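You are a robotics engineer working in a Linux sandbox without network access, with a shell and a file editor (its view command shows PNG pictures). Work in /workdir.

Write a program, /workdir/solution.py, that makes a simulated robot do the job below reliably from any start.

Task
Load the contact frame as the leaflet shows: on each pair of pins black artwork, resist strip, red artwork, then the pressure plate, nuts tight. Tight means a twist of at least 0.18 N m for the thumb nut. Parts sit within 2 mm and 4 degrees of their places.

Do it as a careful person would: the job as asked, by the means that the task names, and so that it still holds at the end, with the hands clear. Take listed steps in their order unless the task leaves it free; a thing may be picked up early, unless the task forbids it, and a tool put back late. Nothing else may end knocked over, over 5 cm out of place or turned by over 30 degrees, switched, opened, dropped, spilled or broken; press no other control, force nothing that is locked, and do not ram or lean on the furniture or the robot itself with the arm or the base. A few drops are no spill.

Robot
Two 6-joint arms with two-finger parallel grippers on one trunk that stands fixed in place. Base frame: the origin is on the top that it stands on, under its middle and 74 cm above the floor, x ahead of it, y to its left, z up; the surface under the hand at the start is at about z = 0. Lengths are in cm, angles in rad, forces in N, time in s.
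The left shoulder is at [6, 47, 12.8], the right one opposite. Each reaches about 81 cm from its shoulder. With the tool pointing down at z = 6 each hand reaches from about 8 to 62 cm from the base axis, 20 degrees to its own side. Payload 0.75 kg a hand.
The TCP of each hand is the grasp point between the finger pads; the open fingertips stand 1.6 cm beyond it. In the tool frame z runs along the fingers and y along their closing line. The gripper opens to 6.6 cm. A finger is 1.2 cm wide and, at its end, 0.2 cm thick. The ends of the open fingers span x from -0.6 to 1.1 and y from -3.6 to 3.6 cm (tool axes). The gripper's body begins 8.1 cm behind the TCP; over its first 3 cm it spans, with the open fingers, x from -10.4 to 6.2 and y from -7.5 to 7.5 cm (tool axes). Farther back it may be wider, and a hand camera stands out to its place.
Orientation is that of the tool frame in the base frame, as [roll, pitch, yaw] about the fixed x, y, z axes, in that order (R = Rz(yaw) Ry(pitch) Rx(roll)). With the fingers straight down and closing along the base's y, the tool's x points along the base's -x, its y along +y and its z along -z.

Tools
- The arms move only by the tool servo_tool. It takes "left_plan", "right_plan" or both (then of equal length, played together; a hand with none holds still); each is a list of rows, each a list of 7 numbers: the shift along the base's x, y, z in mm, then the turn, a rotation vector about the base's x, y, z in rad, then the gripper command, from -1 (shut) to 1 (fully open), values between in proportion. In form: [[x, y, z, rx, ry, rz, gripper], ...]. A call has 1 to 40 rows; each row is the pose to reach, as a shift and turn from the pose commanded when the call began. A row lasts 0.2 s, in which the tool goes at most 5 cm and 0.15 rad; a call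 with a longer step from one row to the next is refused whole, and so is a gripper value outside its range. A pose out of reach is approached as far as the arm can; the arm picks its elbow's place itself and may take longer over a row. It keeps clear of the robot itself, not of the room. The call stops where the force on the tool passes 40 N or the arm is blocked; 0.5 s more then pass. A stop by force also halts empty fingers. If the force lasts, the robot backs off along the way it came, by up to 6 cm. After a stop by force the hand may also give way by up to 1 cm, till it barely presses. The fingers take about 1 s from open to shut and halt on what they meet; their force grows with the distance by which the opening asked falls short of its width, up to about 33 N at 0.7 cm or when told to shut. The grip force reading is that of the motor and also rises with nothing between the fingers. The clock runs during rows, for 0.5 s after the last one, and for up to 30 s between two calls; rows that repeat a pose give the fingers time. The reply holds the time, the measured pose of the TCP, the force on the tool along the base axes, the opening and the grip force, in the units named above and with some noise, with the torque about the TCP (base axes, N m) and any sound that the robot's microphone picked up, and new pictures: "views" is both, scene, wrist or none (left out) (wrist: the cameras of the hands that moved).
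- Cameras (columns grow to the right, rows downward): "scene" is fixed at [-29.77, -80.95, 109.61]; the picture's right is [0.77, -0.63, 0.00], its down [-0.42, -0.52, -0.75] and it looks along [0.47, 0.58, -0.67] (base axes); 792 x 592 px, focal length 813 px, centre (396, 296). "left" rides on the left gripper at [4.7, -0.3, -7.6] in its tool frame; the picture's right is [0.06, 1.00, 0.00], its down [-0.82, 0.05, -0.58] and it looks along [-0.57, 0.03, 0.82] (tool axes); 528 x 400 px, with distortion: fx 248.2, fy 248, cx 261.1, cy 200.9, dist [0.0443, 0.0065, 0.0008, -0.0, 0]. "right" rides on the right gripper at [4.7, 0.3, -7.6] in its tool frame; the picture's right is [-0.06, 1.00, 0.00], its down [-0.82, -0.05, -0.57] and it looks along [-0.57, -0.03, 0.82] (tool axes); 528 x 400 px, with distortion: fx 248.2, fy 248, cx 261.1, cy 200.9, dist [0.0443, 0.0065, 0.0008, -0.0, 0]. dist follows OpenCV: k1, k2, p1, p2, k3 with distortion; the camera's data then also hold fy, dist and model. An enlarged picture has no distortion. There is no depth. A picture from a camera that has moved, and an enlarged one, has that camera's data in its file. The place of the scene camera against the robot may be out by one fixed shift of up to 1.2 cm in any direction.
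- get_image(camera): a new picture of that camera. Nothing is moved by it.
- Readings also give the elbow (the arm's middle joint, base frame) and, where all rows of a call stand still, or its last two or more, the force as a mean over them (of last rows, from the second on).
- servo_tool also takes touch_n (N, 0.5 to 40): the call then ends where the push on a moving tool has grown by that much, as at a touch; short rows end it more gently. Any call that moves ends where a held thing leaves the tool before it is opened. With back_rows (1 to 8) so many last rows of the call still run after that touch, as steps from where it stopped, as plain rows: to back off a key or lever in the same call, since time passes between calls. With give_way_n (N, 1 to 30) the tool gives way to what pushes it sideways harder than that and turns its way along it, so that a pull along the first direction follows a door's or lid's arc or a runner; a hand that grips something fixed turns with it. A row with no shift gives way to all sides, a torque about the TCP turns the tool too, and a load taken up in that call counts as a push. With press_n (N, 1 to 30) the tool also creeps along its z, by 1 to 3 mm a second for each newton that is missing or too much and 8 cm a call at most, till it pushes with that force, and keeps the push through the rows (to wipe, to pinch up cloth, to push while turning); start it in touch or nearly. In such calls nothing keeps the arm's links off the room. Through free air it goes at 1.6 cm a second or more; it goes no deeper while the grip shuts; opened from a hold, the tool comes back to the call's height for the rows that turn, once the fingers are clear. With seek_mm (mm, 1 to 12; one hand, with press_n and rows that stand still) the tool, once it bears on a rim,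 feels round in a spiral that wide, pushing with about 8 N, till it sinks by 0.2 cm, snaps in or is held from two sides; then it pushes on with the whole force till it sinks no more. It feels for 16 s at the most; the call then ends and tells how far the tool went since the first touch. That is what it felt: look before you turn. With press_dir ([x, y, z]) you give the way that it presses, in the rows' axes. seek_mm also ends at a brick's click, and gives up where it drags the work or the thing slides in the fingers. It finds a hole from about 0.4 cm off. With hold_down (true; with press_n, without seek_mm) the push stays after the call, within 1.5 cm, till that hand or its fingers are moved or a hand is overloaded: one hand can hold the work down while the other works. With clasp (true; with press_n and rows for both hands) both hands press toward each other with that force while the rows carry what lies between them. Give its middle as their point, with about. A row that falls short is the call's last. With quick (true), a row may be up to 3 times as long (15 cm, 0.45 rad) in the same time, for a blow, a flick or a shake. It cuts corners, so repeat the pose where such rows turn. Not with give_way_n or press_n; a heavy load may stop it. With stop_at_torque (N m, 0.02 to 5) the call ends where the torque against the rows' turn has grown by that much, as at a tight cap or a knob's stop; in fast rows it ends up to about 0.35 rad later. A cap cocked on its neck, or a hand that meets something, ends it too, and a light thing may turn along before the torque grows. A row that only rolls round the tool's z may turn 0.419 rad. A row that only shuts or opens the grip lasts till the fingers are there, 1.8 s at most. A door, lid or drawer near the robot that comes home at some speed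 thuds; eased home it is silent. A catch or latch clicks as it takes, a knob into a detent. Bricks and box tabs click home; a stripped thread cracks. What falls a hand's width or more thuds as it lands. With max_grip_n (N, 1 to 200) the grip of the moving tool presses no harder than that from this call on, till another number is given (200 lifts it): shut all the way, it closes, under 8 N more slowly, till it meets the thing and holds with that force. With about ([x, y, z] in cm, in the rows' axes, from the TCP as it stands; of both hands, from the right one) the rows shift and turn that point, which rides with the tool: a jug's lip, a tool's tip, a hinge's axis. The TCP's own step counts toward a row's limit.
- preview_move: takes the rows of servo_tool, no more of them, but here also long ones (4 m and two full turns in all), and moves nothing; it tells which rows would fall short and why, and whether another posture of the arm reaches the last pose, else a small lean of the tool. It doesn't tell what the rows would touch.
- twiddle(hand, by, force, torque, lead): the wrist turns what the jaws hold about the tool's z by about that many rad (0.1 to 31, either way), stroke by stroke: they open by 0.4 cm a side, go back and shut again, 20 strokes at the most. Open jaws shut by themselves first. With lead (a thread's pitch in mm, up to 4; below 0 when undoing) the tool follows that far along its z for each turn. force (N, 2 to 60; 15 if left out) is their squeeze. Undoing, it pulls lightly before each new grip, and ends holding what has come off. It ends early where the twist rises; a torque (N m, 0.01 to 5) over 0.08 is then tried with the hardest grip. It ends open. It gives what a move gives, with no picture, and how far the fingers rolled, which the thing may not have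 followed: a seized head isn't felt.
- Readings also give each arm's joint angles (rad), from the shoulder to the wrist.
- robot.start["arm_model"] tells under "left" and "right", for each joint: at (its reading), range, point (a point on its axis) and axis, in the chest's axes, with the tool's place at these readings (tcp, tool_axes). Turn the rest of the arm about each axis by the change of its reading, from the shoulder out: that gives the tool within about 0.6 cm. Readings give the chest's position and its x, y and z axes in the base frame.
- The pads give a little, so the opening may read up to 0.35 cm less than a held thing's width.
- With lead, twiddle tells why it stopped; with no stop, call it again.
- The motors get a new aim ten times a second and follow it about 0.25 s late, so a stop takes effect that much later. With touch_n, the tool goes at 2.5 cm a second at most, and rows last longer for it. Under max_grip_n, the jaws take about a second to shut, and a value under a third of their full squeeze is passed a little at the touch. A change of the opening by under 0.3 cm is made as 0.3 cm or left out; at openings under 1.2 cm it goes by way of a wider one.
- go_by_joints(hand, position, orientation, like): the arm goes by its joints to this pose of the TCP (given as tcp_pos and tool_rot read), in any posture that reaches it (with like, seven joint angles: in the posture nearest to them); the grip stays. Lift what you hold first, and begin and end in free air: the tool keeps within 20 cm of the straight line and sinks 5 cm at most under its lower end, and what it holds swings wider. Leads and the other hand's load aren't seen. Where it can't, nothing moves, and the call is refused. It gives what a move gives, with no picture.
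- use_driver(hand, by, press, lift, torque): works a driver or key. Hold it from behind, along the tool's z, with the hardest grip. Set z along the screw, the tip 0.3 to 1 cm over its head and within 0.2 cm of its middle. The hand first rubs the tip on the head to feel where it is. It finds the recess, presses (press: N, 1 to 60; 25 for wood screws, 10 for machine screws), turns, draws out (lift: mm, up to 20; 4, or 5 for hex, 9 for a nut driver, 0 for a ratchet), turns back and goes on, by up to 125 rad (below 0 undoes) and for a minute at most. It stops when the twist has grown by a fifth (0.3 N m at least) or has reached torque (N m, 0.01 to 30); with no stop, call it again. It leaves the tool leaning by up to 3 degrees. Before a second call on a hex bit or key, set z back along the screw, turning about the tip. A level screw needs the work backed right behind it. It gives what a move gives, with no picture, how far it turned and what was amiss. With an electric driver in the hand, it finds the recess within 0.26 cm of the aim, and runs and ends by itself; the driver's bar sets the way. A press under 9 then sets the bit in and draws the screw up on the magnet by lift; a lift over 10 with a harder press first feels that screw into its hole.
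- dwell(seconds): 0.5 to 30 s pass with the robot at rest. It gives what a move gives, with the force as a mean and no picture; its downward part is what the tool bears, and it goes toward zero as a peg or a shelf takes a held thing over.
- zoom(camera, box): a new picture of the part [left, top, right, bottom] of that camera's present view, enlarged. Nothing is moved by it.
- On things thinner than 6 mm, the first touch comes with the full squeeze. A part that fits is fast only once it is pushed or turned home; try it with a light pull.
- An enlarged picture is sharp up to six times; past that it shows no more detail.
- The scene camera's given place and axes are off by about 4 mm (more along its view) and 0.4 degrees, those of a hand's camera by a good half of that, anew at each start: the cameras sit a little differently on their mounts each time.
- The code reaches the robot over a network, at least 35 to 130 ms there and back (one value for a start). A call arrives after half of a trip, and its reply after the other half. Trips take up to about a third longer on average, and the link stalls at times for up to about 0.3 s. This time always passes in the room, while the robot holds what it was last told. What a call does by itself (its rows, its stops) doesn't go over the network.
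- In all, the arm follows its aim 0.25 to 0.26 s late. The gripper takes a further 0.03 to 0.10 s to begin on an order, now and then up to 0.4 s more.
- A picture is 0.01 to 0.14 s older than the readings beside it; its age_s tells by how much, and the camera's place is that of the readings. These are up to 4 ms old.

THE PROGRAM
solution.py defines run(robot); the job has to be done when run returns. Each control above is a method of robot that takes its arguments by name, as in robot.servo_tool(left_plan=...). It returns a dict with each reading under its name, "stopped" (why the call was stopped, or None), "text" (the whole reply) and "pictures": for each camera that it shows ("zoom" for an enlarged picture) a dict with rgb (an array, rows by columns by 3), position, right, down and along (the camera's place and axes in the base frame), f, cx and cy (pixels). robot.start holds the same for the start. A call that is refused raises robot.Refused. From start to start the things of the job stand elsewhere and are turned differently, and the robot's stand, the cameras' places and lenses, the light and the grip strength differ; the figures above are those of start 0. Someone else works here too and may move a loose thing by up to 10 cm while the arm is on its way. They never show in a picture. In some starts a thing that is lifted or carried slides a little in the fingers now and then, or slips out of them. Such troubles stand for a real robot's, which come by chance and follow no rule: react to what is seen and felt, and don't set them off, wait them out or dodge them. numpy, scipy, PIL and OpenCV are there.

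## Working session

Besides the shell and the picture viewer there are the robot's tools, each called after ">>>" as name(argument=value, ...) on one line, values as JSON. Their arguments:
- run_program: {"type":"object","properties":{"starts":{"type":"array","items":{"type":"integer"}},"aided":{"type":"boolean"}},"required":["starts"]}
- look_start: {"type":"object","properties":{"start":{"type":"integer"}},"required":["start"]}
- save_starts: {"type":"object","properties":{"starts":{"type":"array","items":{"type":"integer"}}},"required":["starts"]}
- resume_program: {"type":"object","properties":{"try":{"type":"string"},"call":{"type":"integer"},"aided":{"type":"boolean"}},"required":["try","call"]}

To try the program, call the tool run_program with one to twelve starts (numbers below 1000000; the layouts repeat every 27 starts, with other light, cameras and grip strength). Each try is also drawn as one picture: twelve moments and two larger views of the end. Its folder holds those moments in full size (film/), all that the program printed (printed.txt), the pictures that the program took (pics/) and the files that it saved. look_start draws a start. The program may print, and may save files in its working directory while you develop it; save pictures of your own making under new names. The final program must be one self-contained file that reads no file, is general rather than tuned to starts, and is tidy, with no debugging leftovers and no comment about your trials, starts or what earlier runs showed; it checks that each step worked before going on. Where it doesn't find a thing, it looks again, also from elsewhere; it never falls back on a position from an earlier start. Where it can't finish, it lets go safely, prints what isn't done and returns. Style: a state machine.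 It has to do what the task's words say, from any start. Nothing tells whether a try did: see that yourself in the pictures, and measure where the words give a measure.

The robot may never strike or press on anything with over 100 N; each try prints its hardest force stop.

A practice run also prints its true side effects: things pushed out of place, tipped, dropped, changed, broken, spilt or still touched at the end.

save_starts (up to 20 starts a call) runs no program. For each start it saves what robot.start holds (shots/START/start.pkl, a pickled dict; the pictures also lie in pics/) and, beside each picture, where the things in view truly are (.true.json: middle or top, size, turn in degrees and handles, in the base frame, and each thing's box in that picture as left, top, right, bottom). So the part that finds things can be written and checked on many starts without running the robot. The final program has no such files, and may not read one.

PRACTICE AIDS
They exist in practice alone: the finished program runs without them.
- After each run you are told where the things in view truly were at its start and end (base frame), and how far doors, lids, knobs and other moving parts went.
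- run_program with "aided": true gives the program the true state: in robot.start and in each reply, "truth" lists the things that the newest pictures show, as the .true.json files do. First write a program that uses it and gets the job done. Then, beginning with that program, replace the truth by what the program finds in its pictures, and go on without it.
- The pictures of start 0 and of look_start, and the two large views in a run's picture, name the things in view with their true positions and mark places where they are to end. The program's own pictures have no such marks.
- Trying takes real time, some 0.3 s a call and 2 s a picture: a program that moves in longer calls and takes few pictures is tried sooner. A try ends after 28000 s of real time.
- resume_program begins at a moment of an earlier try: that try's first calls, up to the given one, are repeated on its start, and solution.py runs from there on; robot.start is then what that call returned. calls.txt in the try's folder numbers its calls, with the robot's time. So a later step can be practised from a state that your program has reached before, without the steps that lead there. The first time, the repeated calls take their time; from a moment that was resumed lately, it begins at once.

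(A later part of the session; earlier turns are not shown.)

```bash
cd /workdir && cat src/40_arm.py
```

```text
# ---------------------------------------------------------------------------
# An arm: its kinematics, their calibration from pictures, and its moves
# ---------------------------------------------------------------------------

DOWN = np.diag([-1.0, 1.0, -1.0])
FINGERTIP = np.array([0.28, 0.0, 1.62])     # middle of the fingers' ends, in tool axes
TRAVEL_HEIGHT = 9.0


class Trouble(Exception):
    """A step did not work out; the text says what was seen or felt."""


class NotSeen(Trouble):
    def __init__(self, thing):
        super().__init__(f"the {thing.kind.name} is not seen at {thing.at.round(1)}")
        self.thing = thing


class Stopped(Trouble):
    """The robot ended a move early."""


def hand_axes(heading, lean=0.0):
    """Fingers down, the hand camera looking toward heading; lean swings its gaze downward."""
    return rot(Z_AXIS * heading) @ rot(Y_AXIS * lean) @ DOWN


def fingertips_at(point, heading, lean=0.0):
    R = hand_axes(heading, lean)
    return pose(point - R @ FINGERTIP, R)


def twists(axes, points, at):
    """Columns: the shift of point at and the turn, for a unit turn about each axis."""
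    return np.vstack([np.cross(axes, at - points).T, np.transpose(axes)])


class Chain:
    """The six joints as the robot describes them."""

    def __init__(self, start, side):
        model, chest = start["arm_model"][side], np.array(start["chest position"])
        self.used = [k for k, axis in enumerate(model["axis"]) if norm(axis) > 0.5]
        self.at, self.range = (np.array(model[key])[self.used] for key in ("at", "range"))
        self.points = np.array(model["point"])[self.used] + chest
        self.axes = unit(np.array(model["axis"])[self.used])
        axes = Rotation.from_matrix(np.transpose(model["tool_axes"])).as_matrix()
        self.tool = pose(model["tcp"] + chest, axes)
        self.shoulder = self.points[1]
        self.low = self.range[:, 0] + (0.03, 0.03, 0.35, 1.4, 2.0, 0.03)
        self.high = self.range[:, 1] - (0.03, 0.03, 0.03, 1.4, 0.03, 0.03)

    def forward(self, q):
        """The tool's pose, and the axes of the joints with a point on each."""
        T, axes, points = np.eye(4), [], []
        for axis, point, angle in zip(self.axes, self.points, q - self.at):
            axes.append(T[:3, :3] @ axis)
            points.append(T[:3, :3] @ point + T[:3, 3])
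            R = rot(axis * angle)
            T = T @ pose(point - R @ point, R)
        return T @ self.tool, np.array(axes), np.array(points)

    def solve(self, T, q):
        """The joint angles near q that give pose T, or None."""
        for _ in range(40):
            now, axes, points = self.forward(q)
            gap = pose_gap(now, T)
            if np.abs(gap).max() < 1e-5:
                return np.r_[q[:5], wrap(q[5])]
            step = np.linalg.lstsq(twists(axes, points, now[:3, 3]), gap, rcond=1e-6)[0]
            q = q + step * min(1.0, 0.4 / np.abs(step[:5]).max())
        return None

    def posture(self, T):
        """The elbow-up joint angles for pose T, or None where they come near a limit."""
        here, there = (P[:2, 3] - self.shoulder[:2] for P in (self.tool, T))
        swing = wrap(np.arctan2(there[1], there[0]) - np.arctan2(here[1], here[0]))
        q = np.array([self.at[0] + swing * self.axes[0, 2], 0.2, 1.5, 0.0, 1.4, 0.0])
        gap = pose_gap(self.forward(q)[0], T)
        q[5] = gap[5]
        q = self.solve(T, q)
        return q if q is not None and np.all((q > self.low) & (q < self.high)) else None

    def strain(self, q):
        """A cost that grows with the wrist's roll and toward the joints' limits and the trunk."""
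        elbow, wrist = self.forward(q)[2][[2, 4], :2]
        forearm = np.linalg.norm(np.linspace(elbow, wrist, 12), axis=1).min()
        trunk = min(forearm - 18, wrist[0] - 14 + max(0, abs(wrist[1]) - 20) / 4)
        room = np.r_[np.minimum(q - self.low, self.high - q) - (0.07, 0.07, 0.15, 0.2, 0.05, 0.12), trunk]
        tight = np.maximum(1 - room / (0.2, 0.2, 0.4, 0.2, 0.2, 0.15, 2.5), 0)
        return 0.2 * abs(q[5]) + 2.5 * tight @ tight if room.min() > 0 else np.inf


class Calibration:
    """What lies between the readings and the truth: joint offsets, the arm's base, the camera's mount."""
    NOISE = np.r_[[0.025] * 3, [0.08 * DEG] * 3]

    def __init__(self, chain, mount):
        self.chain, self.given_mount = chain, mount
        self.prior = np.r_[[2.5 * DEG] * 6, 2.0, 2.0, 1.0, 0.5 * DEG, 0.5 * DEG, 2 * DEG, [0.2] * 3, [0.3 * DEG] * 3]
        self.covariance = np.diag(self.prior ** 2)
        self.sightings = []
        self.take(np.zeros(18))

    def take(self, values):
        self.values, self.offsets = values, values[:6]
        foot = pose(self.chain.points[0])
        self.base = moved(foot, values[6:12]) @ inv(foot)
        self.mount = moved(self.given_mount, values[12:])

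    def tool(self, q):
        return self.base @ self.chain.forward(q + self.offsets)[0]

    def slopes(self, q, in_camera):
        """The pose of a thing that the camera sees so, and how each value changes it (its own axes)."""
        tool, axes, points = self.chain.forward(q + self.offsets)
        tool, axes, points = self.base @ tool, axes @ self.base[:3, :3].T, apply(self.base, points)
        camera = tool @ self.mount
        T, R, none = camera @ in_camera, tool[:3, :3], np.zeros((3, 3))
        J = np.hstack([twists(axes, points, T[:3, 3]),
                       np.vstack([np.eye(3), none]), twists(np.eye(3), points[0], T[:3, 3]),
                       np.vstack([R, none]), twists(R.T, camera[:3, 3], T[:3, 3])])
        return T, np.kron(np.eye(2), T[:3, :3].T) @ J

    def doubt(self, q, in_camera):
        """How far off a thing's place in the camera may be, along and about its own axes."""
        J = self.slopes(q, in_camera)[1]
        return np.sqrt(np.diag(J @ self.covariance @ J.T))

    def gain(self, q, in_camera):
        """How much a sighting of a thing at that pose in the camera would teach."""
        J = self.slopes(q, in_camera)[1] / (self.NOISE * norm(in_camera[:3, 3]) / 15)[:, None]
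        return np.linalg.slogdet(np.eye(6) + J @ self.covariance @ J.T)[1]

    def learn(self, q, fit, truth):
        """Adds a sighting of a thing whose true pose is known."""
        self.sightings.append((q, fit.T, truth, np.linalg.inv(fit.covariance + np.diag(self.NOISE ** 2))))
        for _ in range(2):
            information, pull = np.diag(self.prior ** -2.0), -self.values / self.prior ** 2
            for q, in_camera, truth, weight in self.sightings:
                T, J = self.slopes(q, in_camera)
                off = inv(T) @ truth
                miss = np.r_[off[:3, 3], rot_vector(off[:3, :3])]
                expected = np.linalg.inv(weight) + J @ self.covariance @ J.T
                weight = weight / (1 + miss @ np.linalg.solve(expected, miss) / 20)
                information += J.T @ weight @ J
                pull += J.T @ weight @ miss
            self.take(self.values + np.linalg.solve(information, pull))
        self.covariance = np.linalg.inv(information)


class Slack:
    """Learns how far each joint trails its command, so that the command can lead it by as much.

    The trail is made of friction, the sag under the arm's weight, a part that varies from move to
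    move, and the error in the commanded pose as it is reckoned here.
    """
    SCATTER = np.array([2.0, 2.5, 4.0, 2.0, 3.0, 2.5]) * 1e-3

    def __init__(self, chain):
        self.chain = chain
        friction, sag = np.array([[2.6, 17, 6.5, 3, 4, 2.8], [0, 19, 11, 70, 35, 0]]) * 1e-3
        self.values = np.r_[np.zeros(6), friction, sag, 0, 0, 0.45, 0, -0.006, 0]
        spread = np.r_[self.SCATTER, friction / 4, sag / 3, [0.2] * 3, [0.004] * 3]
        self.covariance = np.diag(spread ** 2)

    def slopes(self, q, sides):
        T, axes, points = self.chain.forward(q)
        lever = np.cross(axes, apply(T, (0, 0, -12)) - points)[:, 2] / 40
        load = np.r_[1, 0.18 + 0.82 * abs(lever[1]), 1, 1, 1, 1]
        own = np.eye(6)
        own[3:, 3:] = T[:3, :3]
        reckoning = np.linalg.lstsq(twists(axes, points, T[:3, 3]), own, rcond=1e-4)[0]
        return np.hstack([np.eye(6), np.diag(sides * load), np.diag(lever), -reckoning])

    def command(self, q, sides=0.0):
        """The command that holds the joints at q; sides, from -1 to 1, is which way it pulls them."""
        return q + self.slopes(q, sides) @ self.values

    def sides(self, q, command):
        middle = self.command(q)
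        return (command - middle) / (self.command(q, 1.0) - middle)

    def restart(self):
        """After a stop the robot takes the measured pose as its command."""
        self.values[18:] = self.covariance[18:] = self.covariance[:, 18:] = 0
        self.covariance[18:, 18:] = np.diag(np.r_[[0.1] * 3, [0.002] * 3] ** 2)

    def learn(self, q, command, travel, last_leg):
        """After a free move: a joint that moved to the end trails by its full friction."""
        kept = np.r_[[np.exp(-0.03 - norm(travel) / 0.25)] * 6, np.ones(18)]
        self.values *= kept
        self.covariance *= np.outer(kept, kept)
        self.covariance[:6, :6] += np.diag((1 - kept[:6] ** 2) * self.SCATTER ** 2)
        sides = self.sides(q, command)
        moving = (np.abs(last_leg) > 1.5e-3) & (travel * last_leg > 0)
        use = moving | (np.abs(sides) > 1)
        H = self.slopes(q, np.sign(np.where(moving, last_leg, sides)))[use]
        noise = np.diag((0.5 * self.SCATTER + 0.02 * np.minimum(np.abs(last_leg), 0.1))[use] ** 2)
        gain = self.covariance @ H.T @ np.linalg.inv(H @ self.covariance @ H.T + noise)
        self.values += gain @ ((command - q)[use] - H @ self.values)
        self.values[6:12] = np.maximum(self.values[6:12], 1e-3)
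        self.covariance -= gain @ H @ self.covariance


class Arm:
    FINGER = np.array([(0.66, 0.0, 2.0), (0.66, 0.25, 2.0), (-0.2, 0.0, 1.75), (-0.2, 0.25, 1.75),
                       (2.35, 0.0, -4.3), (2.75, 0.5, -4.7), (2.55, 2.6, -4.2), (2.2, 2.7, -5.5),
                       (-1.0, 0.0, -3.0), (-1.0, 0.0, -6.0), (1.0, 4.0, -7.0), (2.3, 3.3, -4.6)])

    def __init__(self, robot, side):
        self.robot, self.side = robot, side
        self.chain = Chain(robot.start, side)
        self.slack, self.grip = Slack(self.chain), 1.0
        self.shunned = []   # poses that something kept the hand from
        self.read(robot.start)
        self.command = self.chain.solve(pose(self.chain.forward(self.q)[0][:3, 3], DOWN), self.q)
        camera = View(robot.start["pictures"][side]).read_pose
        self.calibration = Calibration(self.chain, inv(self.chain.forward(self.q)[0]) @ camera)

    def read(self, reply):
        """Takes the joint angles that best agree with both the read angles and the read pose."""
        side = self.side
        R = Rotation.from_euler("xyz", reply[side + "_tool_rot"]).as_matrix()
        q = np.array(reply[side + "_joint angles"])[self.chain.used]
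        T, axes, points = self.chain.forward(q)
        trust = np.array([0.04] * 3 + [0.7] * 3)
        J = twists(axes, points, T[:3, 3]) * trust[:, None]
        gap = pose_gap(T, pose(reply[side + "_tcp_pos"], R)) * trust
        self.q = q + np.linalg.solve(J.T @ J + np.eye(6), J.T @ gap)
        self.opening = reply[side + "_opening"]
        self.twist = -R[:, 2] @ reply[side + "_wrist_torque"]
        return reply

    @property
    def tool(self):
        return self.calibration.tool(self.q)

    @property
    def camera(self):
        return self.tool @ self.calibration.mount

    def posture(self, T):
        """The joint readings at which the tool truly is at T, or None."""
        q = self.chain.posture(inv(self.calibration.base) @ T)
        return None if q is None else q - self.calibration.offsets

    def call(self, tool, **arguments):
        reply = self.read(getattr(self.robot, tool)(**arguments))
        if reply["stopped"] or "out of reach" in reply["text"]:
            self.command = self.q
            self.slack.restart()
            raise Stopped(f"the {self.side} hand stopped: {reply['stopped'] or 'out of reach'}")
        return reply

    def plan(self, commands):
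        """Joint commands as rows for the robot."""
        begin, rows, turned = self.chain.forward(self.command)[0], [], np.zeros(3)
        for command in commands:
            way, short = np.split(pose_gap(begin, self.chain.forward(command)[0]), 2)
            turned = min(short, short - 2 * np.pi * unit(short), key=lambda each: norm(each - turned))
            rows.append(np.r_[10 * way, turned, self.grip].tolist())
        return {self.side + "_plan": rows}

    def play(self, commands, **options):
        """Sends joint commands, as rows of a permitted length."""
        rows = [self.command]
        for command in commands:
            gap = pose_gap(*(self.chain.forward(c)[0] for c in (rows[-1], command)))
            count = int(max(norm(gap[:3]) / 4.4, norm(gap[3:]) / 0.138)) + 1
            rows += list(np.linspace(rows[-1], command, count + 1)[1:])
        for leg in np.array_split(rows[1:], (len(rows) + 38) // 40):
            reply = self.call("servo_tool", **self.plan(leg), **options)
            self.command = leg[-1]
        return reply

    def route(self, start, goal, stride=1):
        """Joint angles, row by row, that take the TCP straight to a goal and ease off at the end."""
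        model = self.calibration
        begin, T = model.tool(start), model.tool(goal)
        span = max(norm(T[:3, 3] - begin[:3, 3]) / 3.5, norm(pose_gap(begin, T)[3:]) / 0.12,
                   np.abs(goal - start).max() / 0.12, 1e-6)
        count = int(np.ceil(span / stride))
        shares = np.arange(1, count + 1) / count
        if count > 1:
            shares = np.insert(shares, -1, 1 - 0.25 / count)
        route = []
        for share in shares:
            q = start + share * (goal - start)
            way = pose(begin[:3, 3] + share * (T[:3, 3] - begin[:3, 3]), model.tool(q)[:3, :3])
            straight = self.chain.solve(inv(model.base) @ way, q + model.offsets)
            route.append(q if straight is None else straight - model.offsets)
        return route

    def go(self, T, touching=False):
        """Moves the tool straight to its true pose T; touching, where it may meet something."""
        goal = self.posture(T)
        if goal is None:
            raise Trouble(f"the {self.side} hand cannot reach {T[:3, 3].round(1)}")
        route = np.array([self.q, self.q] + self.route(self.q, goal))
        travels = route[2:] - route[:-2]
        resting = np.clip(self.slack.sides(self.q, self.command), -0.5, 0.5)
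        sides = np.where(np.abs(travels) > 6e-4, np.sign(travels), resting)
        self.play([self.slack.command(q, side) for q, side in zip(route[2:], sides)])
        if not touching:
            self.slack.learn(self.q, self.command, self.q - route[0], travels[-1])

    def lifted(self, T, rise):
        """Pose T lifted, and drawn in or pushed out as far as the arm's reach requires."""
        inward = unit((self.chain.shoulder - T[:3, 3]) * (1, 1, 0))
        choices = [pose(rise * (Z_AXIS + pull * inward)) @ T for pull in (0, 0.4, 0.8, -0.4, 1.4)]
        return next((P for P in choices if self.posture(P) is not None), choices[0])

    def raised(self, T):
        """Pose T lifted to travelling height."""
        rise = TRAVEL_HEIGHT - apply(T, FINGERTIP)[2]
        return self.lifted(T, rise) if rise > 1.5 else T

    def travel(self, T):
        """Goes to T over the things on the bench."""
        now = self.tool
        for waypoint in (self.raised(now), self.raised(T)):
            if waypoint is not now and waypoint is not T:
                self.go(waypoint)
        self.go(T)

    def may_travel(self, T):
        """Whether the robot would let the arm go to T, with some room to its trunk and its own base."""
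        stops = [self.q] + [self.posture(P) for P in (self.raised(self.tool), self.raised(T), T)]
        if any(q is None for q in stops):
            return False
        for P, toward in product((T, self.raised(T)), (np.zeros(3), self.chain.shoulder)):
            nearer = self.posture(pose(unit((toward - T[:3, 3]) * (1, 1, 0))) @ P)
            stops += [] if nearer is None else [nearer]
        route = [q for a, b in zip(stops, stops[1:]) for q in self.route(a, b, stride=4)]
        plan = self.plan([self.slack.command(q) for q in route[:40]])
        return "every row is in reach" in self.robot.preview_move(**plan)["text"]

    def miss(self, T, points=(FINGERTIP,)):
        """The largest sideways and vertical distances of these tool points from where T has them."""
        gaps = apply(T, points) - apply(self.tool, points)
        return np.linalg.norm(gaps[:, :2], axis=1).max(), np.abs(gaps[:, 2]).max()

    def settle(self, T, points=(FINGERTIP,), sideways=0.08, vertical=0.15, touching=False):
        """Goes to T and corrects till the tool is there within the tolerances, or gives up near it."""
        slack = copy.deepcopy(self.slack)
        for tries in range(8):
            excess = np.subtract(self.miss(T, points), (sideways, vertical)).max()
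            if excess <= 0:
                return
            if tries > 2 and excess > 0.3:
                self.slack = slack
                self.shunned.append(T)
                raise Trouble(f"the {self.side} hand is held off {T[:3, 3].round(1)}")
            self.go(T, touching=touching)

    def dip_slope(self, point):
        """How a tool point moves for each radian of the shoulder alone."""
        _, axes, points = self.chain.forward(self.q + self.calibration.offsets)
        base = self.calibration.base
        return np.cross(base[:3, :3] @ axes[1], apply(self.tool, point) - apply(base, points[1]))

    def dip(self, depth, point, wiggle=0.0):
        """Lowers the tool by the shoulder alone, so that friction holds the other joints in line.

        With wiggle (cm) the waist and wrist then circle, which lets a chamfer draw the part in.
        """
        travel = np.eye(6)[1] * depth / -self.dip_slope(point)[2]
        low = self.slack.command(self.q + travel, np.sign(travel))
        commands = [low - travel * share for share in (1.0, 0.6, 0.3, 0.0)]
        if wiggle:
            swing = self.slack.values[6:12] + wiggle / np.array([40, 40, 35, 20, 22, 6])
            commands += [low + swing * (np.cos(a), 0, 0, 0, np.sin(a), np.cos(1.5 * a))
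                         for a in np.arange(8) * np.pi / 2] + [low]
        self.play(commands)

    def roll(self, angle, press=False, **options):
        """Turns the last joint alone to this reading; with press, the shoulder bears down by some newtons."""
        route = np.linspace(self.q, np.r_[self.q[:5], angle], min(int(abs(angle - self.q[5]) / 0.06) + 2, 41))
        try:
            self.play([self.slack.command(q, 1.6 * press * np.eye(6)[1]) for q in route[1:]], **options)
        except Stopped as stop:
            if "torque" not in str(stop):
                raise

    def set_fingers(self, opening, force=None):
        """Opens or shuts the fingers where the hand stands, and returns the opening that they got to."""
        self.grip = float(np.clip(2 * opening / FULL_OPENING - 1, -1, 1))
        options = {} if force is None else {"max_grip_n": force}
        resting = self.slack.command(self.q)
        self.play([resting] if opening else [(resting + self.command) / 2] * 3, **options)
        return self.opening

    def look(self):
        self.call("dwell", seconds=0.5)
        return self.mask_fingers(View(self.robot.get_image(camera=self.side)["pictures"][self.side]))

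    def zoom(self, view, points, margin=0.5):
        """An enlarged view round these points (camera axes), from the same place as view."""
        pixels = view.pixels(points)
        room = margin * view.f[0] / points[:, 2].min()
        half = max((np.ptp(pixels, axis=0) / 2 + room) / view.size) * view.size
        half = np.clip(half, view.size / 10, view.size / 2 - 1)
        middle = np.clip((pixels.min(0) + pixels.max(0)) / 2, half, view.size - half)
        box = np.rint(np.r_[middle - half, middle + half]).astype(int).tolist()
        return self.mask_fingers(View(self.robot.zoom(camera=self.side, box=box)["pictures"]["zoom"]))

    def mask_fingers(self, view):
        for side in (-1, 1):
            corners = (self.FINGER + (0, self.opening / 2, 0)) * (1, side, 1)
            seen = apply(inv(self.calibration.mount), corners)
            pixels = seen[:, :2] / np.maximum(seen[:, 2:], 0.5) * view.f + view.centre
            cv2.fillConvexPoly(view.free, cv2.convexHull(np.rint(pixels).astype(np.int32)), 0)
        view.free = cv2.erode(view.free, np.ones((7, 7), np.uint8), iterations=round(view.f[0] / 250))
        return view

    def view_pose(self, point, distance, heading, lean, row=-0.3):
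        """The tool pose from which the camera has point this far off, above the fingers in its picture."""
        R = hand_axes(heading, lean)
        return pose(point - R @ apply(self.calibration.mount, distance * unit((0, row, 1))), R)
```

```bash
cd /workdir && cat src/10_geom.py src/30_shapes.py src/35_search.py
```

```text
import copy
from dataclasses import dataclass
from enum import Enum, auto
from itertools import chain, product

import cv2
import numpy as np
from scipy.spatial.transform import Rotation

# ---------------------------------------------------------------------------
# Geometry. Lengths are in cm, poses are 4 x 4 matrices.
# ---------------------------------------------------------------------------

X_AXIS, Y_AXIS, Z_AXIS = np.eye(3)
DEG = np.pi / 180


def unit(v):
    v = np.asarray(v, float)
    return v / np.maximum(np.linalg.norm(v, axis=-1, keepdims=True), 1e-12)


def norm(v):
    return float(np.linalg.norm(v))


def wrap(angle, period=2 * np.pi):
    return (angle + period / 2) % period - period / 2


def rot(vector):
    return cv2.Rodrigues(np.asarray(vector, float))[0]


def rot_vector(R):
    return Rotation.from_matrix(R).as_rotvec()


def pose(position=(0, 0, 0), R=None):
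    T = np.eye(4)
    T[:3, 3] = position
    if R is not None:
        T[:3, :3] = R
    return T


def shift(x=0.0, y=0.0, z=0.0):
    return pose((x, y, z))


def turn(axis, angle):
    return pose(R=rot(np.asarray(axis) * angle))


def flat_pose(x, y, z, yaw):
    return pose((x, y, z), rot(Z_AXIS * yaw))


def inv(T):
    return pose(-T[:3, :3].T @ T[:3, 3], T[:3, :3].T)


def apply(T, points):
    return np.asarray(points, float) @ T[:3, :3].T + T[:3, 3]


def yaw_of(T):
    return float(np.arctan2(T[1, 0], T[0, 0]))


def tilt_of(T):
    return float(np.arccos(np.clip(T[2, 2], -1, 1)))


def pose_gap(A, B):
    """Shift and rotation vector, in base axes, that lead from pose A to pose B."""
    return np.r_[B[:3, 3] - A[:3, 3], rot_vector(B[:3, :3] @ A[:3, :3].T)]


def moved(T, gap):
    return pose(T[:3, 3] + gap[:3], rot(gap[3:]) @ T[:3, :3])
# ---------------------------------------------------------------------------
# The things' shapes. Each has its origin in the middle of its underside.
# ---------------------------------------------------------------------------


def reverse(tone):
    return -np.asarray(tone)


class Pin:
    radius, length = 0.397, 3.4

    def __init__(self, sunk=0.0):
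        self.sunk = sunk
        self.solids = [rod((0, 0), self.radius, (sunk, self.length - 0.12))]

    def edges(self, eye):
        top = circle((0, 0, self.length), 0.275, EITHER, count=12)
        rim = circle((0, 0, self.length - 0.12), self.radius, EITHER, count=16)
        sides = rod_sides(eye, (0, 0), self.radius, (self.sunk + 0.1, self.length - 0.2), EITHER)
        return Edges.join([top, rim, sides])


class HeldPin(Pin):
    """A pin between the fingers, which shows both its ends."""

    def edges(self, eye):
        return Edges.join([circle((0, 0, 0.12), self.radius, EITHER, count=32),
                           circle((0, 0, self.length), 0.275, EITHER),
                           circle((0, 0, self.length - 0.12), self.radius, EITHER),
                           rod_sides(eye, (0, 0), self.radius, (0.15, 1.6), EITHER)])


class Holder:
    half, top = (7.8, 1.4), 1.4
    sockets = [(x, 0.0, 0.4) for x in (-6.0, -2.0, 2.0, 6.0)]
    solids = [block((0, 0), half, (0, top))]

    def edges(self, eye):
        return box_outline(eye, (0, 0), self.half, (0, self.top), DARK, silhouette=True)


class Frame:
    half, base, top, stud_top = (7.98, 11.98), 1.135, 2.4, 5.4
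    beds, studs = (-5.0, 5.0), (-10.0, 10.0)
    sockets = [(x, y, 1.2) for y in (-5.0, 5.0) for x in (-5.6, 5.6)]
    body = ([block((0, 0), half, (0, base))] + [block((0, y), (6.9, 1.9), (1.2, 2.4)) for y in beds]
            + [rod((0, y), 0.3, (1.2, 5.34)) for y in studs])

    def __init__(self, seats=()):
        self.seats = seats

    @property
    def solids(self):
        return self.body + [solid.placed(shift(*seat.at))
                            for seat in self.seats if seat.filled for solid in seat.shape.solids]

    def edges(self, eye):
        parts = [box_outline(eye, (0, 0), self.half, (0, self.base), BRIGHT, 0.4, 0.3)]
        for y in self.beds:
            stack = [seat for seat in self.seats if seat.filled and seat.at[:2] == (0, y)]
            parts.append(stack[-1].shape.outline(eye, 0.3).placed(shift(*stack[-1].at)) if stack
                         else box_outline(eye, (0, y), (6.9, 1.9), (0, self.top), BRIGHT))
        parts += [rod_sides(eye, (0, y), 0.3, (1.5, 5.3), EITHER, 0.5) for y in self.studs]
        for seat in self.seats[:len(self.sockets)]:
            parts.append(seat.shape.edges(eye - seat.at).placed(shift(*seat.at)) if seat.filled
                         else circle((*seat.at[:2], self.top), 0.4, DARK))
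        return Edges.join(parts)


class Strip:
    """An artwork or a resist strip; its length lies along x."""
    half, holes = (6.75, 2.5), (-5.6, 5.6)

    def __init__(self, tone, thickness, face, hole):
        self.tone, self.top, self.face, self.hole = tone, thickness, face, hole
        self.solids = [block((0, 0), self.half, (0, thickness))]

    def outline(self, eye, weight=1.0):
        return box_outline(eye, (0, 0), self.face, (0, self.top), self.tone, weight)

    def edges(self, eye):
        parts = [self.outline(eye)]
        parts += [circle((x, 0, self.top), self.hole, reverse(self.tone)) for x in self.holes]
        return Edges.join(parts)


class Berth:
    """The stretch of the two rails on which one strip lies."""
    top = 1.4
    solids = [block((x, 0), (0.55, 4.0), (0, 1.4)) for x in (-3.6, 3.6)]


class Plate:
    """The pressure plate; its length lies along y and its handle along x."""
    half, top, handle_top = (4.2, 11.8), 0.8, 3.4
    solids = ([block((0, y), (4.2, half), (0, 0.8)) for y, half in ((-9.9, 1.9), (0, 2.0), (9.9, 1.9))]
              + [block((x, 0), (0.35, 11.8), (0, 0.8)) for x in (-3.85, 3.85)]
              + [block((0, 0), (2.5, 0.7), (top, handle_top))])

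    def edges(self, eye):
        parts = [box_outline(eye, (0, 0), self.half, (0, self.top), DARK, silhouette=True)]
        parts += [box_outline(eye, (0, y), (3.5, 3.0), (self.top, 0), reverse(DARK), silhouette=True)
                  for y in (-5.0, 5.0)]
        return Edges.join(parts)


class Nut:
    radius, top, pitch, ribs = 1.28, 1.6, 0.1, 24
    solids = [rod((0, 0), radius, (0, top - 0.05))]

    def edges(self, eye):
        return Edges.join([circle((0, 0, self.top), 1.26, EITHER, count=48),
                           circle((0, 0, self.top), 0.335, DARK)])


class Leaflet:
    """The board that leans back along x, with its origin in the middle of its lower edge."""
    face = shift(z=0.3) @ turn(Y_AXIS, 30 * DEG)
    solids = [block((0.3, 0), (0.3, 21.0), (0, 29.7)).placed(face)]

    def edges(self, eye):
        parts = [line((0, -21, 0), (0, 21, 0), Z_AXIS, BRIGHT, step=0.5)]
        parts += [line((0, y, 0), (0, y, 5), -y * Y_AXIS / 21, BRIGHT, step=0.25) for y in (-21, 21)]
        return Edges.join(parts).placed(self.face)
# ---------------------------------------------------------------------------
# Searching a picture for a shape that may lie anywhere on the bench
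# ---------------------------------------------------------------------------


def colours_inside(view, shape, T):
    """The colours just inside a shape's outline, and how red the picture's bright parts are."""
    edges = seen_edges(shape, inv(T)[:3, 3])
    edges = edges.only((edges.tone == edges.tone[0]).all(1) & (np.abs(edges.along[:, 2]) < 0.1))
    edges = edges.only(project_edges(view, edges, T)[2])
    pixels = view.pixels(apply(T, edges.at + 0.45 * edges.inward))
    colours = view.sample(pixels[None])[0] if len(pixels) else np.full((1, 3), np.nan)
    return colours, np.percentile(view.rgb[::4, ::4, 0], 90)


def colour_of(view, shape, T):
    """Whether the picture is dark, red or bright just inside a shape's outline."""
    colours, light = colours_inside(view, shape, T)
    red, green, blue = np.median(colours, axis=0)
    if red < 0.75 * light:
        return DARK if green < 0.4 * red + 6 else None
    if green < 0.55 * red and blue > 0.85 * green - 22:
        return RED
    return BRIGHT if green > 0.44 * red else None


def is_partly_dark(view, shape, T):
    colours, light = colours_inside(view, shape, T)
    return np.mean(colours[:, 0] < 0.6 * light) > 0.15


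def at_rest(kind, camera, fit):
    """The pose that a fit gives, laid flat along the line of sight where that agrees with it."""
    T, eye = camera @ fit.T, camera[:3, 3]
    top = apply(T, (0, 0, kind.height))
    doubt = norm(top - eye) if kind.holds else np.inf
    for rest in kind.rests:
        if abs(T[2, 3] - rest) < 0.03 * doubt and tilt_of(T) < 0.004 * doubt:
            top = eye + (top - eye) * (eye[2] - rest - kind.height) / (eye[2] - top[2])
            return flat_pose(*top[:2], rest, yaw_of(T))
    return T


class Overhead:
    """A part of the bench as one view shows it, redrawn from straight above.

    With askew, parts are also sought that have fallen onto other things.
    """
    STEP, WAYS = 0.2, 24
    RISE = 2.6
    TUMBLES = [shift(z=z) @ pose(R=rot(np.array(tilt) * DEG)) for z in (0.0, RISE / 2, RISE)
               for tilt in ((0, 0, 0), (20, 0, 0), (-20, 0, 0), (0, 14, 0), (0, -14, 0))]

    def __init__(self, view, camera, middle, half, askew=False):
        self.view, self.camera, self.askew = view, camera, askew
        spans = [np.arange(centre - half, centre + half, self.STEP) for centre in middle[:2]]
        self.grid = np.stack(np.meshgrid(*spans), -1)
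        self.levels = {}

    def level(self, height):
        """Colour slopes along x and y of what lies at this height, and where the view shows it."""
        if height not in self.levels:
            points = apply(inv(self.camera), np.insert(self.grid, 2, height, axis=2))
            pixels = self.view.pixels(points)
            image = self.view.sample(pixels)
            slopes = [cv2.Sobel(image, cv2.CV_32F, dx, 1 - dx) / 8 for dx in (1, 0)]
            self.levels[height] = slopes, self.view.shows(pixels) & (points[..., 2] > 1)
        return self.levels[height]

    def edge_map(self, heights, tone, way):
        """From 0 to 1: is there such an edge nearby, with its inside toward this way?"""
        angle, maps = way * 2 * np.pi / self.WAYS, []
        cos, sin = np.float32(np.cos(angle)), np.float32(np.sin(angle))
        for height in heights:
            (dx, dy), shown = self.level(height)
            across, along = dx * cos + dy * sin, dy * cos - dx * sin
            if any(tone):
                across, along = across @ np.float32(tone), np.abs(along @ np.float32(tone))
            else:
                across, along = (np.sqrt((v * v) @ np.ones(3, np.float32)) for v in (across, along))
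            strength = np.maximum(across - 1.5 * along, 0)
            maps.append(np.where(shown, strength / (strength + 2 + 0.5 * along), np.float32(0.25)))
        return cv2.dilate(np.max(maps, axis=0), np.ones((2, 2), np.uint8))

    def matches(self, like):
        """The poses at which the level edges of a thing like this match best."""
        kind, edges = like.kind, seen_edges(like.shape, 1000 * Z_AXIS)
        level = np.flatnonzero(np.abs(edges.along[:, 2]) < 0.1)
        edges = edges.only(level[::max(1, len(level) // 60)])
        heights, match = kind.levels, kind.match
        if self.askew and kind.holds:
            heights, match = heights + (heights[-1] + self.RISE,), 0.8 * match
        pad, (rows, columns) = int(kind.size / self.STEP) + 2, self.grid.shape[:2]
        best, best_yaw, maps = np.zeros((rows, columns), np.float32), np.zeros((rows, columns)), {}
        for yaw in yaw_of(like.T) + np.linspace(-kind.swing, kind.swing, int(5 * kind.swing * kind.size) + 1):
            turned, score = edges.placed(turn(Z_AXIS, yaw)), np.zeros_like(best)
            ways = np.arctan2(turned.inward[:, 1], turned.inward[:, 0]) * self.WAYS / (2 * np.pi)
            cells = np.rint(turned.at[:, :2] / self.STEP).astype(int) + pad
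            for (x, y), tone, way in zip(cells, edges.tone, np.rint(ways).astype(int) % self.WAYS):
                key = (tuple(tone), way)
                if key not in maps:
                    maps[key] = np.pad(self.edge_map(heights, *key), pad, constant_values=0.25)
                score += maps[key][y:y + rows, x:x + columns]
            best_yaw[score > best] = yaw
            best = np.maximum(best, score)
        for _ in range(8):
            row, column = np.unravel_index(best.argmax(), best.shape)
            if best[row, column] > match * len(edges.at):
                yield flat_pose(*self.grid[row, column], np.mean(kind.rests), best_yaw[row, column])
            cv2.circle(best, (int(column), int(row)), int(2.0 / self.STEP), 0, -1)

    def find(self, like, shown=0.72):
        """The fits of the things like this one that the view shows, the best first."""
        kind, reach = like.kind, max(0.6, 0.25 * like.kind.size - 3)
        starts = self.TUMBLES if self.askew and kind.holds else []
        starts = starts[::5] if kind.round else starts
        fits = [best_fit([self.view], like.shape, inv(self.camera) @ T, kind.play, reach, starts)
                for T in self.matches(like)]
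        fits = sorted((fit for fit in fits if fit.support > kind.support and fit.shown > shown / 2),
                      key=lambda fit: -fit.support)

        def stands_alone(k):
            sight = unit(fits[k].T[:3, 3])
            return all(norm(np.cross(other.T[:3, 3], sight)) > 0.5 * kind.size + 1 for other in fits[:k])

        return [fit for k, fit in enumerate(fits) if fit.shown > shown and fit.spread < 0.5 and stands_alone(k)
                and kind.colour in (None, colour_of(self.view, like.shape, fit.T))]

    def things(self, kind):
        """All things of a kind that the view shows. Pins are sought in the sockets of their holder."""
        if kind is not PIN:
            return [Thing(kind, at_rest(kind, self.camera, fit), spread=fit.spread)
                    for fit in self.find(Thing(kind, np.eye(4)))]
        found = []
        for holder in self.things(HOLDER):
            pins = [Thing(PIN, holder.T @ shift(*at), spread=holder.spread) for at in Holder.sockets]
            fits = [fit_shape([self.view], pin.shape, inv(self.camera) @ pin.T, 0.15 * np.array(PIN.play), 0.3)
                    for pin in pins]
            pins = [pin for pin, fit in zip(pins, fits)
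                    if fit.confirms(0.7, 0.6) and colour_of(self.view, pin.shape, fit.T) is BRIGHT]
            found += [holder] + pins if pins else []
        return found
```

```bash
cd /workdir && cat src/20_edges.py; cat x_drop.py; cat off.py; cat /tmp/t.py
```

```text
# ---------------------------------------------------------------------------
# Pictures, and fitting a part's edges to them
# ---------------------------------------------------------------------------

# How (red, green, blue) change from outside an edge to inside it, under the safelight.
BRIGHT, DARK, RED, EITHER = (0.4, 0.9, 0.15), (-0.7, -0.7, 0.0), (0.25, -0.62, 0.75), (0.0, 0.0, 0.0)


class View:
    """One picture with its lens. Points are given in the camera's own axes."""

    def __init__(self, picture):
        self.rgb = picture["rgb"]
        self.size = np.array(self.rgb.shape[1::-1])
        axes = np.c_[picture["right"], picture["down"], picture["along"]]
        self.read_pose = pose(picture["position"], Rotation.from_matrix(axes).as_matrix())
        self.f = np.array([picture["f"], picture.get("fy", picture["f"])], float)
        self.centre = np.array([picture["cx"], picture["cy"]], float) - 0.5
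        self.dist = np.array(picture.get("dist", np.zeros(5)), float)
        self.free = np.ones(self.rgb.shape[:2], np.uint8)
        self.blockers = []
        self.smoothed = {}

    def pixels(self, points):
        xy = points[..., :2] / np.maximum(points[..., 2:], 0.05)
        if self.dist.any():
            k1, k2, p1, p2, k3 = self.dist
            x, y = xy[..., 0], xy[..., 1]
            r2 = np.minimum(x * x + y * y, 4.0)
            gain = 1 + r2 * (k1 + r2 * (k2 + r2 * k3))
            xy = np.stack([x * gain + 2 * p1 * x * y + p2 * (r2 + 2 * x * x),
                           y * gain + p1 * (r2 + 2 * y * y) + 2 * p2 * x * y], -1)
        return xy * self.f + self.centre

    def shows(self, pixels, margin=3):
        inside = np.all((pixels >= margin) & (pixels <= self.size - 1 - margin), -1)
        at = np.clip(np.rint(pixels), 0, self.size - 1).astype(int)
        return inside & (self.free[at[..., 1], at[..., 0]] > 0)

    def sample(self, pixels, blur=0.8):
        """The smoothed colours at these pixels."""
        if blur not in self.smoothed:
            self.smoothed[blur] = cv2.GaussianBlur(self.rgb.astype(np.float32), (0, 0), blur)
        grid = pixels.reshape(-1, pixels.shape[-2], 2).astype(np.float32)
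        values = cv2.remap(self.smoothed[blur], grid, None, cv2.INTER_LINEAR,
                           borderMode=cv2.BORDER_REPLICATE)
        return values.reshape(*pixels.shape[:-1], 3)


@dataclass
class Edges:
    """Points on edges, with the edge's direction, the way to its inside, and its look."""
    at: np.ndarray
    along: np.ndarray
    inward: np.ndarray
    tone: np.ndarray
    weight: np.ndarray

    @staticmethod
    def make(at, along, inward, tone, weight):
        def each(v):
            return np.broadcast_to(np.asarray(v, float), (len(at), np.shape(v)[-1]))
        return Edges(at, each(along), each(inward), each(tone), np.full(len(at), float(weight)))

    @staticmethod
    def join(parts):
        return Edges(*(np.concatenate(column) for column in zip(*(p.columns() for p in parts))))

    def columns(self):
        return self.at, self.along, self.inward, self.tone, self.weight

    def only(self, keep):
        return Edges(*(column[keep] for column in self.columns()))

    def placed(self, T):
        R = T[:3, :3].T
        return Edges(apply(T, self.at), self.along @ R, self.inward @ R, self.tone, self.weight)


def line(a, b, inward, tone, weight=1.0, step=0.2, trim=0.1):
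    a, b = np.asarray(a, float), np.asarray(b, float)
    length = norm(b - a)
    s = np.linspace(trim, length - trim, max(2, int(length / step)))
    return Edges.make(a + np.outer(s, unit(b - a)), unit(b - a), inward, tone, weight)


def circle(centre, radius, tone, weight=1.0, count=24):
    angle = (np.arange(count) + 0.5) * 2 * np.pi / count
    out = np.c_[np.cos(angle), np.sin(angle), np.zeros(count)]
    return Edges.make(np.asarray(centre) + radius * out, np.cross(Z_AXIS, out), -out, tone, weight)


def box_outline(eye, centre, half, z_range, tone, weight=1.0, step=0.2, silhouette=False):
    """A block's top edges; with silhouette, the lower edge of each side that faces the eye."""
    centre, parts = np.array([*centre, 0.0]), []
    for k, axis, other in ((0, X_AXIS, Y_AXIS), (1, Y_AXIS, X_AXIS)):
        for out in (axis, -axis):
            middle = centre + out * half[k]
            facing = (eye - middle) @ out > 0
            middle = middle + Z_AXIS * z_range[0 if facing and silhouette else 1]
            parts.append(line(middle - other * half[1 - k], middle + other * half[1 - k],
                              -out, tone, weight, step))
    return Edges.join(parts)


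def rod_sides(eye, foot, radius, z_range, tone, weight=1.0, step=0.1):
    """The two outlines of an upright cylinder."""
    foot = np.array([*foot, 0.0])
    to_eye = (eye - foot) * (1, 1, 0)
    cos = min(radius / max(norm(to_eye), 1e-6), 1.0)
    parts = []
    for side in (-1, 1):
        out = rot(Z_AXIS * side * np.arccos(cos)) @ unit(to_eye)
        a, b = (foot + out * radius + Z_AXIS * z for z in z_range)
        parts.append(line(a, b, -out, tone, weight, step, trim=0.05))
    edges = Edges.join(parts)
    return edges.only(np.full(len(edges.at), cos < 0.4))


@dataclass
class Solid:
    """A block or an upright rod, which hides what lies behind it and is in the hand's way."""
    T: np.ndarray
    half: tuple
    round: bool = False

    def placed(self, T):
        return Solid(T @ self.T, self.half, self.round)

    def distance(self, points):
        local = np.abs(apply(inv(self.T), points))
        if self.round:
            local[:, 0], local[:, 1] = np.hypot(local[:, 0], local[:, 1]), 0
        beyond = local - self.half
        return np.linalg.norm(np.maximum(beyond, 0), axis=1) + np.minimum(beyond.max(1), 0)

    def hides(self, eye, points, margin):
        back = inv(self.T)
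        start = apply(back, eye)
        ray = apply(back, points) - start
        ray[np.abs(ray) < 1e-9] = 1e-9
        half = np.asarray(self.half) + margin
        ends = (np.stack([-half, half])[:, None] - start) / ray
        enter, leave = ends.min(0).max(1), ends.max(0).min(1)
        if self.round:
            a, b = (ray[:, :2] ** 2).sum(1), ray[:, :2] @ start[:2]
            root = b * b - a * (start[:2] @ start[:2] - half[0] ** 2)
            spread = np.sqrt(np.maximum(root, 0))
            enter = np.maximum(enter, (-b - spread) / a)
            leave = np.where(root > 0, np.minimum(leave, (-b + spread) / a), -1)
        return (enter < leave) & (leave > 0) & (enter < 1)


def block(centre, half, z_range, round=False):
    low, high = z_range
    return Solid(shift(*centre, (low + high) / 2), (*half, (high - low) / 2), round)


def rod(centre, radius, z_range):
    return block(centre, (radius, radius), z_range, round=True)


def in_sight(eye, points, solids, margin):
    return ~np.any([np.zeros(len(points))] + [solid.hides(eye, points, margin) for solid in solids], 0)


def seen_edges(shape, eye):
    """The edges of a shape that it does not itself hide from eye (in its own axes)."""
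    edges = shape.edges(eye)
    return edges.only(in_sight(eye, edges.at, shape.solids, -0.02))


def project_edges(view, edges, T):
    """Pixel and inward pixel normal of each edge point, and whether the picture shows it."""
    placed = edges.placed(T)
    pixels = view.pixels(placed.at)
    tangent = unit(view.pixels(placed.at + 0.01 * placed.along) - pixels)
    normal = np.c_[-tangent[:, 1], tangent[:, 0]]
    inward = view.pixels(placed.at + 0.01 * placed.inward) - pixels
    normal *= np.where((normal * inward).sum(1) < 0, -1, 1)[:, None]
    clear = in_sight(np.zeros(3), placed.at, view.blockers, 0.12)
    return pixels, normal, clear & view.shows(pixels) & (placed.at[:, 2] > 1)


def edge_strength(view, pixels, normal, tone, offsets, blur):
    """The step in colour, of the expected kind, at each offset along each normal."""
    tangent = np.c_[-normal[:, 1], normal[:, 0]]
    spacing = offsets[1] - offsets[0]
    steps = np.r_[offsets - spacing / 2, offsets[-1] + spacing / 2]
    track = pixels[:, None] + normal[:, None] * steps[:, None]
    values = sum(view.sample(track + tangent[:, None] * k * blur, blur) for k in (-2, 0, 2)) / 3
    slope = np.diff(values, axis=1) / spacing * blur
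    strength = np.where(tone.any(1)[:, None], np.maximum((slope * tone[:, None]).sum(2), 0),
                        np.linalg.norm(slope, axis=2))
    return strength * view.shows(track[:, 1:], 1)


def edge_candidates(view, pixels, normal, tone, reach):
    """Offsets and credibility of the three clearest edges along each normal."""
    blur = 0.8 if reach <= 5 else 1.3 if reach <= 14 else 2.2
    spacing = 1.0 if reach <= 14 else 2.0
    offsets = np.arange(-reach - spacing, reach + 1.5 * spacing, spacing)
    strength = edge_strength(view, pixels, normal, tone, offsets, blur)
    before, here, after = strength[:, :-2], strength[:, 1:-1], strength[:, 2:]
    peak = np.where((here > before) & (here >= after), here, 0)
    fine = 0.5 * (before - after) / np.minimum(before - 2 * here + after, -1e-6)
    best = np.argsort(-peak, axis=1)[:, :3]
    where = np.take_along_axis(offsets[1:-1] + spacing * np.clip(fine, -0.5, 0.5), best, 1)
    peak = np.take_along_axis(peak, best, 1)
    credit = peak ** 2 / (peak ** 2 + 2.5 ** 2) * np.sqrt(peak / np.maximum(peak[:, :1], 1e-6))
    return where, credit


@dataclass
class Fit:
    T: np.ndarray           # the shape's pose in camera axes
    shown: float            # share of its edges that lie in the pictures
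    support: float          # share of those that the pictures confirm
    covariance: np.ndarray  # of shift and turn, in the shape's own axes

    def confirms(self, shown, support=0.7):
        return self.shown > shown and self.support > support

    @property
    def spread(self):
        """How uncertain the shape's place is, across the line of sight."""
        across = np.cross(np.eye(3), unit(inv(self.T)[:3, 3]))
        return float(np.sqrt(np.trace(across @ self.covariance[:3, :3] @ across.T)))


def fit_shape(views, shape, T, freedom, reach):
    """Moves a shape, from pose T in camera axes, onto its edges in views from one camera place.

    freedom gives the expected deviation along and about the shape's own axes,
    reach how far edges are sought at first (cm, at the shape).
    """
    anchor, prior = T, np.diag(1 / np.asarray(freedom, float) ** 2)
    for reach in np.geomspace(reach, 0.07, round(1.6 * np.log(reach / 0.07)) + 1):
        edges, found = seen_edges(shape, inv(T)[:3, 3]), []
        for view in views:
            pixels, normal, shown = project_edges(view, edges, T)
            if shown.sum() < 3:
                continue
            part = edges.only(shown)
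            scale = view.f[0] / np.median(apply(T, part.at)[:, 2])
            width = max(2.0, np.ceil(reach * scale))
            offsets, credit = edge_candidates(view, pixels[shown], normal[shown], part.tone, width)
            base = (pixels[shown] * normal[shown]).sum(1)
            noise = 0.35 + 0.004 * scale
            found.append((view, part, normal[shown], base[:, None] + offsets, credit, width, noise))
        if not found:
            return Fit(T, 0.0, 0.0, np.linalg.inv(prior))
        for narrowing in (0.6, 0.45, 0.33, 0.25, 0.2):
            off = inv(anchor) @ T
            information = prior.copy()
            pull = -prior @ np.r_[off[:3, 3], rot_vector(off[:3, :3])]
            support, count = 0.0, 0
            for view, part, normal, targets, credit, width, noise in found:
                points = apply(T, part.at)
                miss = targets - (view.pixels(points) * normal).sum(1)[:, None]
                sigma = max(width * narrowing, 1.6 * noise)
                share = credit * np.exp(-0.5 * (miss / sigma) ** 2)
                share /= share.sum(1, keepdims=True) + 0.15
                nf = normal * view.f / points[:, 2:]
                slope = np.c_[nf, -(nf * points[:, :2]).sum(1) / points[:, 2]] @ T[:3, :3]
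                J = np.c_[slope, np.cross(part.at, slope)]
                weight = part.weight / max(sigma, 2.5 * noise) ** 2
                information += (J * (share.sum(1) * weight)[:, None]).T @ J
                pull += J.T @ ((share * miss).sum(1) * weight)
                support += (credit * (np.abs(miss) < 3 * noise)).max(1) @ part.weight
                count += part.weight.sum()
            step = np.linalg.solve(information, pull)
            T = T @ pose(step[:3], rot(step[3:]))
    return Fit(T, count / edges.weight.sum() / len(views), support / count, np.linalg.inv(information))


def best_fit(views, shape, T, freedom, reach, starts, sure=0.8):
    """The fit from pose T or, where that is doubtful, a clearly better one from other starts (own axes)."""
    fit = fit_shape(views, shape, T, freedom, reach)
    if fit.support > sure:
        return fit
    others = [fit_shape(views, shape, T @ start, freedom, reach) for start in starts]
    better = [other for other in others if other.support > fit.support + 0.05 and other.shown > 0.6 * fit.shown]
    return max(better, key=lambda other: other.support, default=fit)
# ---- injected drops (development only)
_travel=Hand.travel; DROP={'p':0.45,'rng':None,'done':set(),'kinds':(BLACK,RESIST,RED_FILM,PLATE,NUT)}
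def travel_(s,T):
    if DROP['rng'] is None: DROP['rng']=np.random.default_rng(int(abs(s.robot.start['left_tcp_pos'][0]*1000+s.robot.start['pictures']['left']['f']*977)))
    rng=DROP['rng']; seat=next((k for k,x in enumerate(s.bench.seats) if not x.filled),None)
    if s.load and s.load.kind in DROP['kinds'] and seat not in DROP['done'] and sys._getframe(1).f_code.co_name=='insert':
        DROP['done'].add(seat)
        if rng.random()<DROP['p']:
            s.go(s.raised(s.tool)); u=max(0,rng.uniform(-0.2,1))
            a,b=s.q,s.posture(s.raised(T))
            route=s.route(a,b); s.go(s.calibration.tool(route[min(int(u*len(route)),len(route)-1)]))
            at=(s.tool@s.load.T)[:3,3]; s.grip=float(np.clip(2*(s.load.kind.width+1.2)/FULL_OPENING-1,-1,1))
            s.play([s.slack.command(s.q)]*3); s.grip=-1.0; s.play([s.slack.command(s.q)]*3)
            log('INJECTED DROP',s.load.kind.name,at); raise Stopped('dropped at %s'%at.round(0))
    _travel(s,T)
Hand.travel=travel_
import pickle,sys
exec(open('solution.py').read())
class R:
    Refused=Exception
    def __init__(s,n): s.start=pickle.load(open(f'shots/{n}/start.pkl','rb'))
exec(open('off.py').read())
b=Bench(); h=Hand(R(23),'left',b); b.frame.T=flat_pose(31,19,0,0)
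def postgap(T,op):
    return min(finger_gaps(apply(inv(T) @ p.T, np.outer(np.linspace(-1, 1, 7), p.half[2] * Z_AXIS)),op).min()-p.half[0] for p in b.solids() if p.round)
for seat in b.seats:
    k=seat.kind; out=[]
    for back,lean in k.holds+(((4.5,30),(0,15),(-4.5,15)) if k.width==5 else ()):
        hold=shift(-back)@shift(z=k.tips)@fingertips_at(np.zeros(3),0,lean*DEG)
        g=[postgap(b.frame.T@shift(*seat.at)@shift(z=seat.let_go)@turn(Z_AXIS,a)@hold,k.width+1.2) for a in k.turns]
        out.append('%s/%s:%.2f..%.2f'%(back,lean,min(g),max(g)))
    print(k.name,seat.at,*out); seat.filled=True
```

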